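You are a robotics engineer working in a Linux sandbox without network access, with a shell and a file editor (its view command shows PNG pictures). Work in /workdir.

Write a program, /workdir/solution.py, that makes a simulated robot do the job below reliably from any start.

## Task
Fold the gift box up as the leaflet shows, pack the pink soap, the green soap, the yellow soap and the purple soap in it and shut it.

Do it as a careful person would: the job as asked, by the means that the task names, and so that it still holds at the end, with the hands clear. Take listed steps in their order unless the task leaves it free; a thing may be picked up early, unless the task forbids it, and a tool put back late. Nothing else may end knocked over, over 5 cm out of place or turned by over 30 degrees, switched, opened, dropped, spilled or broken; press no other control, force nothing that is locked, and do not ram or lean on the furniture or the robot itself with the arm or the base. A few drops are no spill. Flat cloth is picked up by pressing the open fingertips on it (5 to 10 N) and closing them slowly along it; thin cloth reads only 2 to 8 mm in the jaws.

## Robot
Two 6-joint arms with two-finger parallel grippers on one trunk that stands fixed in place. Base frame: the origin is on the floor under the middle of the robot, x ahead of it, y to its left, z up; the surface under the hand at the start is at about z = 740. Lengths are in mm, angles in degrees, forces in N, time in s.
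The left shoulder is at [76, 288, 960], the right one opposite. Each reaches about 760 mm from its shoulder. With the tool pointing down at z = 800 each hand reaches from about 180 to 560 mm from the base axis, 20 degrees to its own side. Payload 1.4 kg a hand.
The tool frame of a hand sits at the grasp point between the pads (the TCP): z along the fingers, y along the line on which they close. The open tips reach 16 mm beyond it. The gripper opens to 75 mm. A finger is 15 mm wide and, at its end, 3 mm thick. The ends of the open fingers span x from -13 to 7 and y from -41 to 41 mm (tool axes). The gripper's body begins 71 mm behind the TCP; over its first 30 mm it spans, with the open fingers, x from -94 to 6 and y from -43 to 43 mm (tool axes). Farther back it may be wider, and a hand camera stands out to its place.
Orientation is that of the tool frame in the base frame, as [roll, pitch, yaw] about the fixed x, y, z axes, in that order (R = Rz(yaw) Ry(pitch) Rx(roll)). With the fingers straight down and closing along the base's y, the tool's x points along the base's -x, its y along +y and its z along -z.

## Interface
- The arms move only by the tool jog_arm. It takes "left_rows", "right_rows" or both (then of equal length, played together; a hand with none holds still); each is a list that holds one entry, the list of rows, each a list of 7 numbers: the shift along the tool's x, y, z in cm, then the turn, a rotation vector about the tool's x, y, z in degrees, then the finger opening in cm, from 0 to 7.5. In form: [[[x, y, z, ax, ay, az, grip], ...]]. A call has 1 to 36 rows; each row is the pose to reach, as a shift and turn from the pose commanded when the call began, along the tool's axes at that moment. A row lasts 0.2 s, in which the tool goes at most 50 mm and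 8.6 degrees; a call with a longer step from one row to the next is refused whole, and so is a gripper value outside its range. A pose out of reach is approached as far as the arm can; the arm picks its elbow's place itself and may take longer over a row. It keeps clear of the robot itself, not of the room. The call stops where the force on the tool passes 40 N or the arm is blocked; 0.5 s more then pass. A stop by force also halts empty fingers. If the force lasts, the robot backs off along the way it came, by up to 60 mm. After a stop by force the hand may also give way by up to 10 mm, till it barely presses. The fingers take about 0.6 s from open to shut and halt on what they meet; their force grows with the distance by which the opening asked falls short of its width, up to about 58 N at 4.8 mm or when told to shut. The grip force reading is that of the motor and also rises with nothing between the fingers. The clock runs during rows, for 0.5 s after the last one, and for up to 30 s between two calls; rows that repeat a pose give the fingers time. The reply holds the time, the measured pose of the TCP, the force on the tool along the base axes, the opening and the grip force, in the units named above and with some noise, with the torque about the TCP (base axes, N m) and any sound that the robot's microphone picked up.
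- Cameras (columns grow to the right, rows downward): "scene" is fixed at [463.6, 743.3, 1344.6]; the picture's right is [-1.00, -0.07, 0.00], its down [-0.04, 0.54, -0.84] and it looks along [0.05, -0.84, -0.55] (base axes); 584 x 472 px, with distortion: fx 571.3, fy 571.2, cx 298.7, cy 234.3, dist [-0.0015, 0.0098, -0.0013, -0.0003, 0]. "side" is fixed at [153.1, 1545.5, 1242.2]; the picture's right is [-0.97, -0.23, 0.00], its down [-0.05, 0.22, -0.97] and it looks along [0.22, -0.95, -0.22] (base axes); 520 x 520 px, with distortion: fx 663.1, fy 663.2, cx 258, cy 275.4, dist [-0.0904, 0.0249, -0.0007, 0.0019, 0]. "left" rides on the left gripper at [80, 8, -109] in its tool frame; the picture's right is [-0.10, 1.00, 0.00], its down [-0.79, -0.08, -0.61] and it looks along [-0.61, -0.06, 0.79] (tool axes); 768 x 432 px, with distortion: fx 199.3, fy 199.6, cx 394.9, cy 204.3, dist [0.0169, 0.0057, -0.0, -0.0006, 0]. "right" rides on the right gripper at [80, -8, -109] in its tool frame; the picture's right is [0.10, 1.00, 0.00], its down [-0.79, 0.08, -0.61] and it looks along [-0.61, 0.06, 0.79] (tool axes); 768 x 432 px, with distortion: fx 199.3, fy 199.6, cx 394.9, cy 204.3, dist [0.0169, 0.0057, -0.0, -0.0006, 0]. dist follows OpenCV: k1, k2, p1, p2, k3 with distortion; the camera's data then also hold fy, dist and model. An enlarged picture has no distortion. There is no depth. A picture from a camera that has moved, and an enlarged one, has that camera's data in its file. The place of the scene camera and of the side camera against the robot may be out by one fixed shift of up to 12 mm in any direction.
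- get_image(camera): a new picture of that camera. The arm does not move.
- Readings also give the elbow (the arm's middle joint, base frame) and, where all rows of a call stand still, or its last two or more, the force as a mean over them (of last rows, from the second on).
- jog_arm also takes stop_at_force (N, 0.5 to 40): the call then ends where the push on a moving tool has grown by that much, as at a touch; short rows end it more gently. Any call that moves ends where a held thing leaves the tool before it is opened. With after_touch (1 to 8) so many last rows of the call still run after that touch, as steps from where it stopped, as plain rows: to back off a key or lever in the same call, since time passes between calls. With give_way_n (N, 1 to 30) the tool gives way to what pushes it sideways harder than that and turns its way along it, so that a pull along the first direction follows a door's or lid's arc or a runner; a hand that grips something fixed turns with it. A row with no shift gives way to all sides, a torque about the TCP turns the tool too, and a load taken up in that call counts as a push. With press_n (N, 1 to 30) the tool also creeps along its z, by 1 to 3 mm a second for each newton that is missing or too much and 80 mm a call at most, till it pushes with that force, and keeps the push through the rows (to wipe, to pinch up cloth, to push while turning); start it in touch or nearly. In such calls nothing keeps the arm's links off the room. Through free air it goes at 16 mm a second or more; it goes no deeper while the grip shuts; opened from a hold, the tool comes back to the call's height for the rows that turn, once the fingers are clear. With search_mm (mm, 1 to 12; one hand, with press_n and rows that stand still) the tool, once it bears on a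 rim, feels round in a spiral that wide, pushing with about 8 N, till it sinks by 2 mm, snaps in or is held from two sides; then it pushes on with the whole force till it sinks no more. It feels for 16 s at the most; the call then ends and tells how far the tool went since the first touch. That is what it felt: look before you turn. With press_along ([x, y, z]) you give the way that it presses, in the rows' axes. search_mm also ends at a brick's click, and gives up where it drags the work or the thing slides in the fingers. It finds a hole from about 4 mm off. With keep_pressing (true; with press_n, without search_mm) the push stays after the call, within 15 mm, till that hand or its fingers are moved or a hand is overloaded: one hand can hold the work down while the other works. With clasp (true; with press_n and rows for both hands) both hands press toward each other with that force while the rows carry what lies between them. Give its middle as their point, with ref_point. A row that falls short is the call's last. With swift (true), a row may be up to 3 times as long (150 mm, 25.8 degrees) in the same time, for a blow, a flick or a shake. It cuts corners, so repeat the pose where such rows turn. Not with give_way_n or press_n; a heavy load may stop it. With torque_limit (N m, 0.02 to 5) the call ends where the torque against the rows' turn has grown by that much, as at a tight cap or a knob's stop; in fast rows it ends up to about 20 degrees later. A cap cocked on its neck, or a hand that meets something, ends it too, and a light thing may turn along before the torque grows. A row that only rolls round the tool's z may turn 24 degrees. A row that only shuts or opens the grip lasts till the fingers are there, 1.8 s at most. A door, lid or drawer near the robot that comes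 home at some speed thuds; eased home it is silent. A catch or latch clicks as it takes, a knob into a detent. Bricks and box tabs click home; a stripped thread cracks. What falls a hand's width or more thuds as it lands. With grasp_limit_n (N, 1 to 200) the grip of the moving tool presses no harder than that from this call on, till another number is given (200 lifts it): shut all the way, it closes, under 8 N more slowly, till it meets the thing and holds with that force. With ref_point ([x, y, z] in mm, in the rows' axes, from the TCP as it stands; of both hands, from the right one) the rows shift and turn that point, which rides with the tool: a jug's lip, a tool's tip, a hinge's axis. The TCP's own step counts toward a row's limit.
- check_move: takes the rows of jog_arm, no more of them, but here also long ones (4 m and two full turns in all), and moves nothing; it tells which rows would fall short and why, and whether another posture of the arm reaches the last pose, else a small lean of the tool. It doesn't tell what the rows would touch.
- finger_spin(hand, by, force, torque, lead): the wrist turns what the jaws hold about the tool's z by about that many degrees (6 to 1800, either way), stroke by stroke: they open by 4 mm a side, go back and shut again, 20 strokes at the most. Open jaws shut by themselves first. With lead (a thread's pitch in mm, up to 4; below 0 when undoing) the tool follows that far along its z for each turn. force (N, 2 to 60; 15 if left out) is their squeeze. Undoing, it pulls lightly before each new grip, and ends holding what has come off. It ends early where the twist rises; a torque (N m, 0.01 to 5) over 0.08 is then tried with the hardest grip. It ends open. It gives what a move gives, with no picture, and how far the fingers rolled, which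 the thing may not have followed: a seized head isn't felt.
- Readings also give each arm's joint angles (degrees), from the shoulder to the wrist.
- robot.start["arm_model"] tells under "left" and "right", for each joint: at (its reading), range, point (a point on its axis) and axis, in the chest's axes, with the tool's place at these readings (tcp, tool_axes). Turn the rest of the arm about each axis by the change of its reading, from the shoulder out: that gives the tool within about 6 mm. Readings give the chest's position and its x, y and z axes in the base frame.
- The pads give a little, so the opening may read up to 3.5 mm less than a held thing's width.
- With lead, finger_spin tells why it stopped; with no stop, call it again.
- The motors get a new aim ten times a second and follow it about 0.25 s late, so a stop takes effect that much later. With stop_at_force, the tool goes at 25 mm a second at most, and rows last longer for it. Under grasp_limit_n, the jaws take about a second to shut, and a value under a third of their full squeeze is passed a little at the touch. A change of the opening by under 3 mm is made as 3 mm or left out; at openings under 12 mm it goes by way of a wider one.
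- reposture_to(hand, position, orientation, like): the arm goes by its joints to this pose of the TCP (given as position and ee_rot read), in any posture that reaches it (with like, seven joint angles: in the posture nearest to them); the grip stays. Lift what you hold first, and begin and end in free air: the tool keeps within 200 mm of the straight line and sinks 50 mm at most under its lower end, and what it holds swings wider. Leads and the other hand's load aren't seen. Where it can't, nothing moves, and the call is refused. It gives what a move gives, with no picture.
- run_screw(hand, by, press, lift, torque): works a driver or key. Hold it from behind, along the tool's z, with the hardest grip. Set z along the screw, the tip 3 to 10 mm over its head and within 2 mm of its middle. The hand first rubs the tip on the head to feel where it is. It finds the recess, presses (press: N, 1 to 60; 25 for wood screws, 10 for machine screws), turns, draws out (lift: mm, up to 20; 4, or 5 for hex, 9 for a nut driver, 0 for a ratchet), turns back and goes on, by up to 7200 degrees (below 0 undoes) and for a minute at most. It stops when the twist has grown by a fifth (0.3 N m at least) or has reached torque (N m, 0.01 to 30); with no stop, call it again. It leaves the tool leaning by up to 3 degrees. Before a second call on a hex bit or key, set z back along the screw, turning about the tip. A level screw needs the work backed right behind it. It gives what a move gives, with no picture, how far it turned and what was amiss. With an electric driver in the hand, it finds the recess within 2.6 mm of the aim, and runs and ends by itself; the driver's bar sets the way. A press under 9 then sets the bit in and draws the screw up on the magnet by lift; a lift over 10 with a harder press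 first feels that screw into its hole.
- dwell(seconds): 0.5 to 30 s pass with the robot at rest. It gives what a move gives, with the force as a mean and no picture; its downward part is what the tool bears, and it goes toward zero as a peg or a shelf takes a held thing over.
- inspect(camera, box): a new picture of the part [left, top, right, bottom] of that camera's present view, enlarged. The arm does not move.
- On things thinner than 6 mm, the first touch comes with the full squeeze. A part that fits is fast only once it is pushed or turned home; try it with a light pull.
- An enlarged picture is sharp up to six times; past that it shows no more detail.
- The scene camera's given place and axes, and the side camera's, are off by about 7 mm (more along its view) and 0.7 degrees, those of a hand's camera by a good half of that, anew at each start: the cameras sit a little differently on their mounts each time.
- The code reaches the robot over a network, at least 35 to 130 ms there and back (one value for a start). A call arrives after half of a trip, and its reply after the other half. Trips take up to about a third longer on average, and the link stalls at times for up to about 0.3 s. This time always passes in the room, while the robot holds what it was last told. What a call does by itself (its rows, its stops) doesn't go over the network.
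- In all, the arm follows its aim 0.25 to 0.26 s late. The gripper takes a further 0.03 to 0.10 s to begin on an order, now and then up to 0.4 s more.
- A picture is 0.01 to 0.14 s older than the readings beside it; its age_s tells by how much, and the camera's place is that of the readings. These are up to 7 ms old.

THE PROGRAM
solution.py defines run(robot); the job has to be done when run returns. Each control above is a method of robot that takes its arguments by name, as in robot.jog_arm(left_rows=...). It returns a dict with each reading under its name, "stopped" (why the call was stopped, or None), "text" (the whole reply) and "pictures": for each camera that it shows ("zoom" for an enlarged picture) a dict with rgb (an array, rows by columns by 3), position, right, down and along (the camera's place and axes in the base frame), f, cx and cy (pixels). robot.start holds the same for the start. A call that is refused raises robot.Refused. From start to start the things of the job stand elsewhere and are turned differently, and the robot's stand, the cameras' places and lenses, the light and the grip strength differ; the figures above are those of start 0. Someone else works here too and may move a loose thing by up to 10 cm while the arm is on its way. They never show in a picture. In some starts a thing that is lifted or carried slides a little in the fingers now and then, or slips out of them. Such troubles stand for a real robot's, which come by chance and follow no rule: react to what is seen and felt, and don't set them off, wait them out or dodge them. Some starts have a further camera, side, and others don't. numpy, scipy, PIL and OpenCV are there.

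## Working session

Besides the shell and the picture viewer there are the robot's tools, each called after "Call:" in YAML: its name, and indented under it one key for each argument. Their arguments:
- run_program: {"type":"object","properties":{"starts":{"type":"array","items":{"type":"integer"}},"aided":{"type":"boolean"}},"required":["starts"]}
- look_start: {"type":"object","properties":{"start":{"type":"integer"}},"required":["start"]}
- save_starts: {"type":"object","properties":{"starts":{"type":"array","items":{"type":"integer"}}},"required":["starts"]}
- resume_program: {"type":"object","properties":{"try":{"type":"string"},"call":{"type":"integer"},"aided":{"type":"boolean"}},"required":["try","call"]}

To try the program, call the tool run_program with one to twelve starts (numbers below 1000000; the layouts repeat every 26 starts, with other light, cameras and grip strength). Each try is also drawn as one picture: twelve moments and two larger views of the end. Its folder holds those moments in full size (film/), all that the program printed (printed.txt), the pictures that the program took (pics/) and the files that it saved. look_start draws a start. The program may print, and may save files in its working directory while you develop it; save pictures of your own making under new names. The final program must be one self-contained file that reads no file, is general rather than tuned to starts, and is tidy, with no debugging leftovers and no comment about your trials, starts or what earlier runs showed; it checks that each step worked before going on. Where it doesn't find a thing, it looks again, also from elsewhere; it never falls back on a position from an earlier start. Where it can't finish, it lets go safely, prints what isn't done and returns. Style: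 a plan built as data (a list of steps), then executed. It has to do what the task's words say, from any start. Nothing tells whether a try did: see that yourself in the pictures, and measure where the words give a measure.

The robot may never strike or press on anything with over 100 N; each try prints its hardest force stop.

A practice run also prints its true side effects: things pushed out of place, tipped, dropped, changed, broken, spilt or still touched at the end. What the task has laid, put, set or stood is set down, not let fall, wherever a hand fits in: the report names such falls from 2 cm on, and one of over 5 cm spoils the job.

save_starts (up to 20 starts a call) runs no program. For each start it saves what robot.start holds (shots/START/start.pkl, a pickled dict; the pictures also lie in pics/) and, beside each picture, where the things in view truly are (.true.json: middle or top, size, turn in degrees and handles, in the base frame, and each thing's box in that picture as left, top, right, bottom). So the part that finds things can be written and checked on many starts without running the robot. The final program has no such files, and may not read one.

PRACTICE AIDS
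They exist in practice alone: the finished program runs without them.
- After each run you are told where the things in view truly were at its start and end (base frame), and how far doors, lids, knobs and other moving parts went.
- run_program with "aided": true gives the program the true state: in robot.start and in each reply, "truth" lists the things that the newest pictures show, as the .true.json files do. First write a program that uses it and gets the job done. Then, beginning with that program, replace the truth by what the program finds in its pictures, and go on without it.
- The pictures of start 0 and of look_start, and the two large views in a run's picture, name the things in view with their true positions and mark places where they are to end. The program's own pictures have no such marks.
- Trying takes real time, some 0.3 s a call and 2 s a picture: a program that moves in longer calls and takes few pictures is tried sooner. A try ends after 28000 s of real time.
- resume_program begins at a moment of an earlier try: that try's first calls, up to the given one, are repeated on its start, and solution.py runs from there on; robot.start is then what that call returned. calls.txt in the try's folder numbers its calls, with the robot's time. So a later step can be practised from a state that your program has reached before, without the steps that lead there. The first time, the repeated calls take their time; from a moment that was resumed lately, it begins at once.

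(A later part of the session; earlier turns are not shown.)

```bash
cd /workdir && for s in 105 106 109 110 127 111; do echo $s; grep -E "MARK 3|== roll| 90 9| 90 8|curled" runs/073_start$s/log.txt | head -7 | cut -c1-200; done; python3 tmp/h.py 073 111 648 676 lr front top inner fe- fe+ s- s+ | cut -c1-250;  python3 tmp/h.py 073 106 636 652 lr front top inner fe- fe+ s- s+ | cut -c1-250
```

```text
105
 669 MARK 3 front=47 top=3 inner=3 s+=78 s-=78 fe+=86 fe-=82 be+=93 be-=90
 693 == roll the front wall over the ears [381.4  98.2 -38. ] real 1063 MB 232
 725     90 90.6 82.6 15.4 tab -4.9 42.8 r lag [-2 1 2] F [1 5 -7] g 60.1 tip [2 -53 37] z [-19 23 -49] fe-=93 s-=88 s+=89 fe+=100  box 9 10 1
 728     curled 88.6 95.4 59.1 tab -33.4 4.4 r lag [0 0 0] F [-0 -2 -0] g 20.5 tip [-1 -52 31] z [-21 5 -53] fe-=90 s-=90 s+=90 fe+=90 tilt 1 box 6 8 1
106
 617 MARK 3 front=47 top=2 inner=5 s+=78 s-=75 fe+=83 fe-=83 be+=90 be-=93
 617 == roll the front wall over the ears [ 387.1  199.2 -335.2] real 967 MB 235
 642     90 90.8 80.2 15.4 tab -4.5 45.0 r lag [-1 5 -1] F [-3 1 -8] g 60.3 tip [-25 -58 40] z [19 22 -49] fe-=106 s-=89 fe+=95 s+=88  box -0 -4 -1
 644     curled 88.3 86.0 71.3 tab -35.6 4.6 r lag [0 1 -2] F [10 6 -1] g 20.8 tip [-25 -52 25] z [19 4 -54] fe-=90 s-=89 fe+=90 s+=89  box -0 -4 -1
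 689 == roll the front wall over the ears [ 398.6   99.  -366.5] real 1093 MB 235
 720     90 90.5 37.9 56.1 tab -7.1 50.9 r lag [-3 -3 -4] F [2 7 1] g 42.6 tip [3 -41 50] z [11 24 -51] fe-=90 s-=88 fe+=95 s+=81 tilt 1 box 5 1 1
 722     curled 88.7 36.4 105.5 tab -27.0 16.4 r lag [-3 -5 -6] F [0 -1 1] g 26.5 tip [3 -46 30] z [10 6 -56] fe-=90 s-=88 fe+=89 s+=84  box 5 0 1
109
 598 MARK 3 front=47 top=2 inner=5 s+=76 s-=76 fe+=80 fe-=83 be+=91 be-=90
 598 == roll the front wall over the ears [420.6 160.   11.1] real 924 MB 233
 622     90 90.6 79.9 14.6 tab -4.6 46.2 r lag [-0 5 -0] F [-2 -0 -7] g 60.4 tip [-25 -57 40] z [19 22 -49] fe-=106 s-=89 fe+=92 s+=88  box -3 5 1
 624     curled 89.1 87.3 48.8 tab -20.3 14.4 r lag [0 1 -14] F [7 6 -5] g 21.4 tip [-25 -52 37] z [19 5 -54] fe-=91 s-=89 fe+=90 s+=89  box -3 6 1
110
 615 MARK 3 front=44 top=7 inner=7 s+=76 s-=78 fe+=84 fe-=84 be+=88 be-=92
 636 == roll the front wall over the ears [382.1 153.7  -8. ] real 990 MB 233
 669     90 90.6 83.4 16.5 tab -5.2 41.1 r lag [-0 3 2] F [0 2 -7] g 60.1 tip [-25 -56 38] z [20 22 -49] fe-=99 s-=89 s+=88 fe+=93  box -0 -6 -0
 672     curled 88.8 92.9 67.8 tab -38.3 2.5 r lag [0 0 0] F [1 -1 0] g 20.6 tip [-26 -56 22] z [19 4 -54] fe-=90 s-=90 s+=89 fe+=90 tilt 1 box 1 -7 -1
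127
 586 MARK 3 front=47 top=3 inner=4 s+=78 s-=77 fe+=81 fe-=83 be+=91 be-=94
 586 == roll the front wall over the ears [369.6 116.   -6.1] real 901 MB 243
 612     90 90.7 83.4 16.3 tab -5.1 41.2 r lag [1 5 2] F [2 3 -8] g 60.6 tip [-1 -57 38] z [10 23 -52] s+=90 s-=88 fe+=100 fe-=94  box 3 2 1
 615     curled 88.7 92.9 67.3 tab -37.9 2.7 r lag [0 0 0] F [0 -1 1] g 20.6 tip [-1 -54 23] z [10 4 -56] s+=90 s-=89 fe+=90 fe-=90 tilt 1 box 4 1 1
 649 == roll the front wall over the ears [383.2  90.6  -4.7] real 1020 MB 243
 679     90 90.5 78.5 100.5 tab -54.1 0.8 r lag [-7 -4 -10] F [1 9 -3] g 42.9 tip [7 -40 56] z [11 25 -50] s+=89 s-=89 fe+=91 fe-=90  box 4 7 3
 682     curled 89.5 78.6 100.4 tab -54.1 0.9 r lag [-5 -1 -3] F [3 3 0] g 20.9 tip [5 -50 27] z [10 5 -56] s+=89 s-=89 fe+=90 fe-=90  box 4 6 2
111
 607 MARK 3 front=46 top=2 inner=4 s+=76 s-=77 fe+=81 fe-=84 be+=82 be-=88
 629 == roll the front wall over the ears [ 438.9  167.8 -119.9] real 998 MB 233
 660     90 90.7 69.8 27.5 tab -5.1 44.8 l lag [3 3 -0] F [1 2 -8] g 60.2 tip [-28 -55 41] z [28 21 -45] fe+=94 s+=87 fe-=105 s-=87  box 2 -2 -1
 663     curled 90.4 67.8 81.8 tab -30.0 8.7 l lag [1 -1 -8] F [3 0 -4] g 22.7 tip [-27 -50 31] z [28 5 -50] fe+=92 s+=87 fe-=92 s-=88  box 2 -2 -1
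 770 == roll the front wall over the ears [ 427.   177.8 -121.6] real 1351 MB 250
 799     90 90.5 35.2 63.3 tab -7.8 47.2 l lag [5 -8 -3] F [1 4 -0] g 42.0 tip [-30 -37 49] z [28 22 -45] fe+=90 s+=88 fe-=94 s-=81  box 5 4 -3
 803     curled 88.8 34.0 106.9 tab -26.6 17.1 l lag [6 -9 -11] F [-1 3 -5] g 25.2 tip [-31 -42 34] z [29 7 -49] fe+=90 s+=88 fe-=89 s-=84  box 5 4 -2
648.8 l tip[-25 -173 30] z[28 27 -41] lag[0 -1 -0] F[1 -0 1] g60 r tip[104 6 68] z[-14 -0 -55] lag[-0 0 2] F[1 0 1] g35 | s+=76 inner=1 top=1 fe+=81 front=47 fe-=80 [ 432.  163. -121.]  
650.2 l tip[-25 -173 30] z[28 28 -41] lag[0 -1 -0] F[1 -0 0] g60 r tip[94 7 26] z[-14 -0 -55] lag[-1 -1 0] F[-4 2 -2] g35 | s+=76 inner=1 fe+=81 top=1 front=47 fe-=80 [ 432.  163. -121.]  
652.6 l tip[-23 -173 30] z[28 28 -41] lag[0 -1 -1] F[2 -0 1] g60 r tip[93 7 27] z[-14 -0 -55] lag[2 -1 -0] F[-2 1 0] g2 | s+=76 inner=1 fe+=81 top=1 front=47 fe-=80 [ 433.  165. -121.]  
653.8 l tip[-18 -175 30] z[28 28 -41] lag[0 -1 -0] F[-0 -1 1] g60 r tip[101 3 21] z[-1 -1 -57] lag[-7 1 6] F[-3 0 0] g2 | s+=84 inner=1 fe+=82 top=1 front=47 fe-=80 [ 437.  168. -121.] 2 
655.0 l tip[-20 -173 30] z[28 28 -41] lag[0 -1 -0] F[0 0 -0] g60 r tip[87 8 31] z[-4 0 -57] lag[6 -3 -4] F[1 -1 -22] g2 | s+=86 inner=1 fe+=84 top=1 front=47 fe-=80 [ 435.  167. -121.]  
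660.2 l tip[-23 -57 41] z[28 21 -45] lag[3 3 -0] F[1 2 -8] g60 r tip[87 7 30] z[-4 0 -57] lag[6 -3 -4] F[-1 0 -21] g2 | s+=87 top=70 fe-=105 front=91 inner=28 fe+=94 s-=87 [ 436.  167. -121.]  
662.8 l tip[-21 -51 31] z[28 5 -49] lag[1 -1 -8] F[3 0 -4] g23 r tip[87 7 30] z[-4 0 -57] lag[6 -3 -4] F[-0 1 -20] g2 | s+=87 top=68 fe-=92 inner=82 front=90 fe+=92 s-=88 [ 436.  167. -121.]  
664.0 l tip[-21 -53 36] z[29 -6 -49] lag[1 -5 -12] F[0 3 -5] g26 r tip[87 7 30] z[-4 0 -57] lag[6 -3 -4] F[0 1 -21] g2 | s+=87 top=66 inner=81 fe-=90 front=88 fe+=90 s-=87 [ 436.  167. -121.]  
665.3 l tip[-22 -57 38] z[29 1 -49] lag[1 -2 -14] F[1 -2 -4] g8 r tip[86 8 30] z[-4 0 -57] lag[6 -3 -4] F[1 1 -21] g2 | s+=88 top=67 fe-=90 inner=113 front=90 fe+=90 s-=88 [ 435.  166. -121.] 1 
666.5 l tip[-21 -58 40] z[30 0 -49] lag[-1 0 -1] F[0 -0 -15] g8 r tip[85 8 30] z[-4 0 -57] lag[6 -3 -4] F[-0 0 -23] g2 | s+=88 top=66 fe-=90 inner=114 front=90 fe+=90 s-=88 [ 435.  166. -121.]  
668.1 l tip[-21 -57 39] z[29 -5 -49] lag[-1 -2 -0] F[0 1 -16] g10 r tip[85 8 30] z[-4 0 -57] lag[6 -3 -4] F[0 -1 -21] g2 | s+=88 top=70 fe-=90 inner=110 front=90 fe+=90 s-=88 [ 435.  166. -121.]  
669.3 l tip[-21 -57 39] z[29 -7 -48] lag[-1 -2 -0] F[-1 2 -16] g10 r tip[85 8 30] z[-4 0 -57] lag[6 -3 -3] F[1 -1 -21] g2 | s+=88 top=74 fe-=90 inner=106 front=90 fe+=90 s-=88 [ 435.  166. -121.]  
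670.5 l tip[-22 -58 39] z[29 -10 -48] lag[0 -3 -0] F[-3 4 -16] g11 r tip[86 7 30] z[-4 0 -57] lag[6 -3 -3] F[0 -1 -22] g2 | s+=88 top=76 fe-=90 inner=105 front=90 fe+=90 s-=88 [ 436.  166. -121.]  
671.7 l tip[-24 -58 37] z[28 -9 -49] lag[4 -4 2] F[2 -2 1] g11 r tip[86 8 30] z[-4 0 -57] lag[6 -3 -4] F[-0 1 -20] g2 | s+=88 top=75 fe-=90 inner=105 front=90 fe+=90 s-=88 [ 437.  166. -122.]  
673.2 l tip[-19 -65 44] z[29 -12 -47] lag[-2 6 -6] F[2 -2 -1] g28 r tip[87 8 30] z[-4 0 -57] lag[5 -3 -3] F[1 -0 -21] g2 | s+=88 top=70 inner=108 front=90 fe-=90 fe+=90 s-=89 [ 435.  167. -121.] 1 
674.4 l tip[-19 -61 36] z[29 -0 -49] lag[-1 2 -8] F[3 -2 -2] g28 r tip[87 8 30] z[-4 0 -57] lag[5 -3 -3] F[1 -1 -21] g2 | s+=88 top=70 inner=109 front=90 fe-=90 fe+=90 s-=89 [ 435.  167. -121.] 1 
675.9 l tip[-19 -54 33] z[29 1 -49] lag[-1 -4 -9] F[0 1 -4] g25 r tip[87 8 30] z[-3 0 -57] lag[5 -2 -3] F[-1 -0 -23] g2 | s+=87 top=60 inner=92 front=88 fe-=89 fe+=89 s-=87 [ 435.  167. -121.]  
637.0 l tip[89 20 27] z[-2 -29 -49] lag[0 1 0] F[-1 1 -20] g2 r tip[-22 -172 32] z[19 29 -45] lag[-1 1 0] F[-2 0 0] g60 | s+=88 inner=1 top=1 fe+=85 front=48 fe-=83 [388. 194.  24.]  
641.8 l tip[88 20 26] z[-2 -29 -49] lag[1 1 0] F[-0 1 -20] g2 r tip[-23 -59 40] z[19 22 -49] lag[-1 5 -1] F[-3 1 -8] g60 | top=80 s+=88 front=91 fe-=106 inner=15 fe+=95 s-=89 [388. 194.  24.]  
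644.4 l tip[88 20 27] z[-2 -29 -49] lag[1 1 0] F[-1 1 -20] g2 r tip[-23 -53 25] z[19 4 -54] lag[0 1 -2] F[10 6 -1] g21 | top=86 inner=71 front=88 fe-=90 s+=89 s-=89 fe+=90 [388. 194.  24.]  
646.1 l tip[88 20 27] z[-2 -29 -49] lag[1 1 0] F[-1 0 -19] g2 r tip[-22 -55 27] z[19 -7 -53] lag[-1 -1 -3] F[10 6 -2] g25 | top=86 inner=72 front=89 s+=89 fe-=90 s-=89 fe+=91 [388. 194.  24.] 1 
647.2 l tip[91 17 31] z[-1 -30 -48] lag[-3 7 -5] F[-1 -0 0] g2 r tip[-23 -57 32] z[19 -3 -54] lag[-1 1 -8] F[5 3 1] g8 | top=66 inner=114 front=90 s+=88 fe-=90 s-=88 fe+=90 [390. 192.  24.] 1 
648.6 l tip[84 19 58] z[3 -32 -47] lag[-20 1 -27] F[-7 -0 7] g2 r tip[-28 -55 52] z[24 -4 -52] lag[-22 1 -18] F[1 2 -3] g8 | top=66 inner=114 front=90 s+=88 fe-=90 s-=88 fe+=90 [416. 200.  24.] 7 
649.6 l tip[125 -5 121] z[10 -39 -41] lag[-29 24 -63] F[1 -0 1] g28 r tip[-25 -55 48] z[22 -2 -53] lag[-11 -1 -15] F[1 1 -2] g8 | top=64 inner=115 front=90 fe-=90 s-=88 fe+=90 s+=88 [404. 197.  23.] 4 
650.7 l tip[121 28 156] z[10 -40 -40] lag[-27 19 -56] F[-1 1 -0] g28 r tip[-25 -56 46] z[22 -3 -53] lag[-10 -1 -13] F[1 1 -1] g8 | top=64 inner=115 front=90 fe-=90 s-=88 fe+=90 s+=88 [403. 197.  23.] 4 
652.0 l tip[123 26 156] z[9 -40 -40] lag[-27 19 -56] F[-1 0 0] g28 r tip[-23 -56 47] z[22 -3 -53] lag[-2 1 -1] F[-8 -5 -0] g8 | top=68 inner=112 front=90 fe-=90 s-=88 fe+=90 s+=88 [402. 196.  24.] 3 
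```

```bash
cd /workdir && sed -n '/== roll the front/,/MARK 4/p' runs/073_start127/log.txt | cut -c1-200 | grep -v settled;  sed -n '/== roll the front/,/MARK 4/p' runs/067_start32/log.txt | cut -c1-200 | grep -v settled | grep -A3 " out "; grep -h "SETBACK\|UNSURE" runs/073_start{127,109,110,105,106}/log.txt | cut -c1-150; grep -h "real" runs/073_start106/log.txt | tail -1
```

```text
 586 == roll the front wall over the ears [369.6 116.   -6.1] real 901 MB 243
 586   way right [0, 90, -10] cost 1.0 rating [12.]
 586   way left ['left side', 22, -30, True] cost 3.6 rating [12.]
 599   look [128, 129, 130] 695 0.92 [] [370.4 116.5  -6.2]  err [-1.6 -1.5 -0.2] 
 612     90 90.7 83.4 16.3 tab -5.1 41.2 r lag [1 5 2] F [2 3 -8] g 60.6 tip [-1 -57 38] z [10 23 -52] s+=90 s-=88 fe+=100 fe-=94  box 3 2 1
 615     TEXT stopped in row 10 (right hand): the held thing left the tool; the commanded pose is now the measured one
 615     curled 88.7 92.9 67.3 tab -37.9 2.7 r lag [0 0 0] F [0 -1 1] g 20.6 tip [-1 -54 23] z [10 4 -56] s+=90 s-=89 fe+=90 fe-=90 tilt 1 box 4 1 1
 618     shut 90.1 67.4 112.6 tab -55.3 2.1 r lag [-0 -0 -2] F [0 -2 0] g 8.4 tip [0 -58 26] z [10 -0 -56] s+=88 s-=89 fe+=90 fe-=90 tilt 1 box 3 4 1
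 621     rocked 6 90.5 76.0 104.4 tab -55.4 1.1 r lag [1 -3 1] F [1 0 -17] g 10.1 tip [-1 -56 27] z [10 -6 -56] s+=88 s-=88 fe+=90 fe-=90  box 3 4 1
 622     TEXT heard: click, click
 622     rocked 9 90.6 79.9 100.6 tab -55.3 0.6 r lag [2 -3 2] F [1 1 -17] g 11.3 tip [-2 -57 26] z [9 -8 -56] s+=89 s-=89 fe+=90 fe-=90  box 3 4 1
 625     opened 89.5 78.5 100.5 tab -54.1 0.9 r lag [3 1 4] F [2 4 -1] g 28.1 tip [-3 -61 24] z [10 -10 -56] s+=89 s-=89 fe+=90 fe-=90 tilt 4 box -1 -7 0
 627     out 89.5 78.5 100.5 tab -54.1 0.9 r lag [1 -0 2] F [0 -0 0] g 27.8 tip [-1 -58 71] z [10 -0 -56] s+=89 s-=89 fe+=90 fe-=90 tilt 4 box -1 -6 0
 643   UNSURE [131, 132] 740 0.83 [8] [382.4  91.2  -4.6] front=90 top=92 inner=88 err [-2.6 -2.8 -0.6] 
 649   look [133, 134, 135] 866 0.76 [12] [383.2  90.6  -4.7] front=90 top=52 inner=34 err [-1.8 -3.4 -0.7] top:78 inner:100 s-:88 be-:92
 649 == roll the front wall over the ears [383.2  90.6  -4.7] real 1020 MB 243
 653   way right [0, 90, -10] cost 1.0 rating [12.]
 653   way left ['left side', 22, -30, True] cost 3.6 rating [12.]
 664   look [136, 137, 138] 705 0.77 [] [382.6  91.3  -4.6]  err [-2.4 -2.7 -0.6] top:78 inner:100 fe+:90 fe-:90
 679     90 90.5 78.5 100.5 tab -54.1 0.8 r lag [-7 -4 -10] F [1 9 -3] g 42.9 tip [7 -40 56] z [11 25 -50] s+=89 s-=89 fe+=91 fe-=90  box 4 7 3
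 682     curled 89.5 78.6 100.4 tab -54.1 0.9 r lag [-5 -1 -3] F [3 3 0] g 20.9 tip [5 -50 27] z [10 5 -56] s+=89 s-=89 fe+=90 fe-=90  box 4 6 2
 685     shut 90.1 68.2 111.8 tab -55.3 2.0 r lag [-5 -2 -5] F [-2 -3 0] g 8.4 tip [5 -56 29] z [11 0 -56] s+=88 s-=89 fe+=90 fe-=90 tilt 1 box 3 5 2
 688     rocked 6 90.5 76.5 103.9 tab -55.3 1.0 r lag [-0 -2 1] F [4 4 -15] g 10.1 tip [0 -57 27] z [10 -6 -56] s+=89 s-=89 fe+=90 fe-=90  box 3 5 2
 691     opened 89.6 76.5 102.5 tab -54.1 1.1 r lag [0 -2 0] F [5 6 -1] g 28.4 tip [-0 -58 28] z [10 -6 -56] s+=89 s-=88 fe+=90 fe-=90  box 2 3 1
 693     out 89.6 76.5 102.5 tab -54.1 1.1 r lag [-2 -1 -2] F [1 0 1] g 28.4 tip [2 -57 75] z [10 -0 -56] s+=89 s-=88 fe+=90 fe-=90  box 2 3 1
 709   UNSURE [139, 140, 141] 735 0.84 [5] [383.3  90.4  -4.4] front=92 top=42 inner=59 err [-2.7 -2.6 -0.4] 
 716   look [142, 143, 144] 877 0.86 [22] [384.4  89.7  -4.5] front=89 top=84 inner=98 err [-1.6 -3.3 -0.5] top:76 inner:102 fe-:90
 716 == click the tabs into their slots [384.4  89.7  -4.5] real 1133 MB 243
 716   way left [] cost 0.0 rating [12.]
 720   look [145, 146, 147] 865 0.80 [] [384.5  89.9  -4.6]  err [-1.5 -3.1 -0.6] top:76 inner:102 fe+:90 fe-:90
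 726     TEXT heard: click, click
 728     pressed 90.1 93.1 86.0 tab -54.0 -0.9 l lag [3 -2 1] F [-1 -0 -27] g 0.0 tip [-3 -55 50] z [-0 -4 -57] s+=90 s-=90 fe+=90 fe-=90  box 1 3 1
 731   look [148, 149, 150] 893 0.83 [42] [385.3  90.8  -4.5] front=88 top=89 inner=91 err [-0.7 -2.2 -0.5] top:93 inner:86 fe+:90 fe-:90
 731 MARK 4 front=88 top=89 inner=91 s+=90 s-=89 fe+=79 fe-=78 be+=91 be-=93
 685     out 89.5 78.5 100.5 tab -54.1 0.9 l lag [1 0 -0] F [-1 1 1] g 27.7 tip [-26 -58 73] z [20 0 -54]  tilt 1
 700   look [131, 132, 133] 904 0.87 [25] [451.3 161.  219.6] front=76 top=81 inner=96 err [ 3.3  1.  -0.4] front:90 inner:100 fe-:90
 700 == roll the front wall over the ears [451.3 161.  219.6] real 1145
 700   way left [-25, 270, 20] cost 3.2 rating [10.4]
--
 741     out 89.6 76.1 102.8 tab -54.0 1.2 l lag [1 -0 0] F [-4 2 1] g 28.4 tip [-26 -58 73] z [20 -0 -54]  
 756   look [137, 138, 139] 958 0.74 [18] [448.1 158.  220.2] front=89 top=82 inner=100 err [3.1 2.  0.2] 
 756 == click the tabs into their slots [448.1 158.  220.2] real 1246
 756   way left [] cost 0.0 rating [12.]
 643   UNSURE [131, 132] 740 0.83 [8] [382.4  91.2  -4.6] front=90 top=92 inner=88 err [-2.6 -2.8 -0.6] 
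 709   UNSURE [139, 140, 141] 735 0.84 [5] [383.3  90.4  -4.4] front=92 top=42 inner=59 err [-2.7 -2.6 -0.4] 
 813   UNSURE [170, 171, 172] 471 0.84 [9] [385.3  90.8  -5.1] w-=100 err [-1.7 -2.2 -0.1] fe-:90 w-:92
 650   UNSURE [125, 126, 127] 1069 0.86 [5] [419.  159.7  11.5] front=90 top=86 inner=97 err [ 2.  -3.3 -0.5] 
 731   UNSURE [152, 153, 154] 735 0.81 [6] [417.  159.4  11.6] w-=90 err [ 2.  -3.6 -0.4] fe-:90
 888   UNSURE [185, 186, 187] 802 0.84 [7] [499.  131.   58.1] w+=92 err [2.  4.  0.1] fe+:90
 516   UNSURE [107, 108, 109] 843 0.91 [8] [368.4 215.6 -20. ] be+=96 err [-9.6 -1.4  0. ] be+:92
 606   UNSURE [122, 123, 124] 1015 0.89 [9] [431.5 235.5   0.4] fe-=81 err [-10.5  -1.5  -0.6] 
 647 SETBACK the arm stopped (stopped in row 3 (left hand): the force on the tool passed its limit at 40 N (the readings are from after the stop); the
 849   UNSURE [173, 174, 175] 533 0.77 [9] [ 397.5   98.7 -366.7] w-=107 err [-2.5  3.7  0.3] fe-:90 be+:89 w-:92
 853   UNSURE [176, 177, 178] 685 0.84 [3] [ 397.7   98.6 -366.6] w-=95 err [-2.3  3.6  0.4] 
1302   UNSURE [398, 399, 400] 658 0.80 [2] [ 460.7    2.7 -339.8] back=47 lid=57 flap=69 err [ 0.7 -3.3  0.2] 
1311 SETBACK there is no good place for the box
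1325 SETBACK there is no good place for the box
1325 SETBACK there is no good place for the box
1325 SETBACK there is no good place for the box
1325 SETBACK there is no good place for the box
1325 SETBACK there is no good place for the box
1243 == shut the lid [ 443.1   36.7 -338.3] real 2087 MB 270
```

```bash
cd /workdir; wc -l src/*
```

```text
   141 src/a_geometry.py
   343 src/b_arms.py
   148 src/c_box.py
   301 src/d_vision.py
    44 src/e_soaps.py
    64 src/e_table.py
   335 src/f_work.py
   202 src/g_planner.py
   700 src/h_folding.py
   119 src/i_packing.py
   105 src/z_plan.py
  2502 total
```

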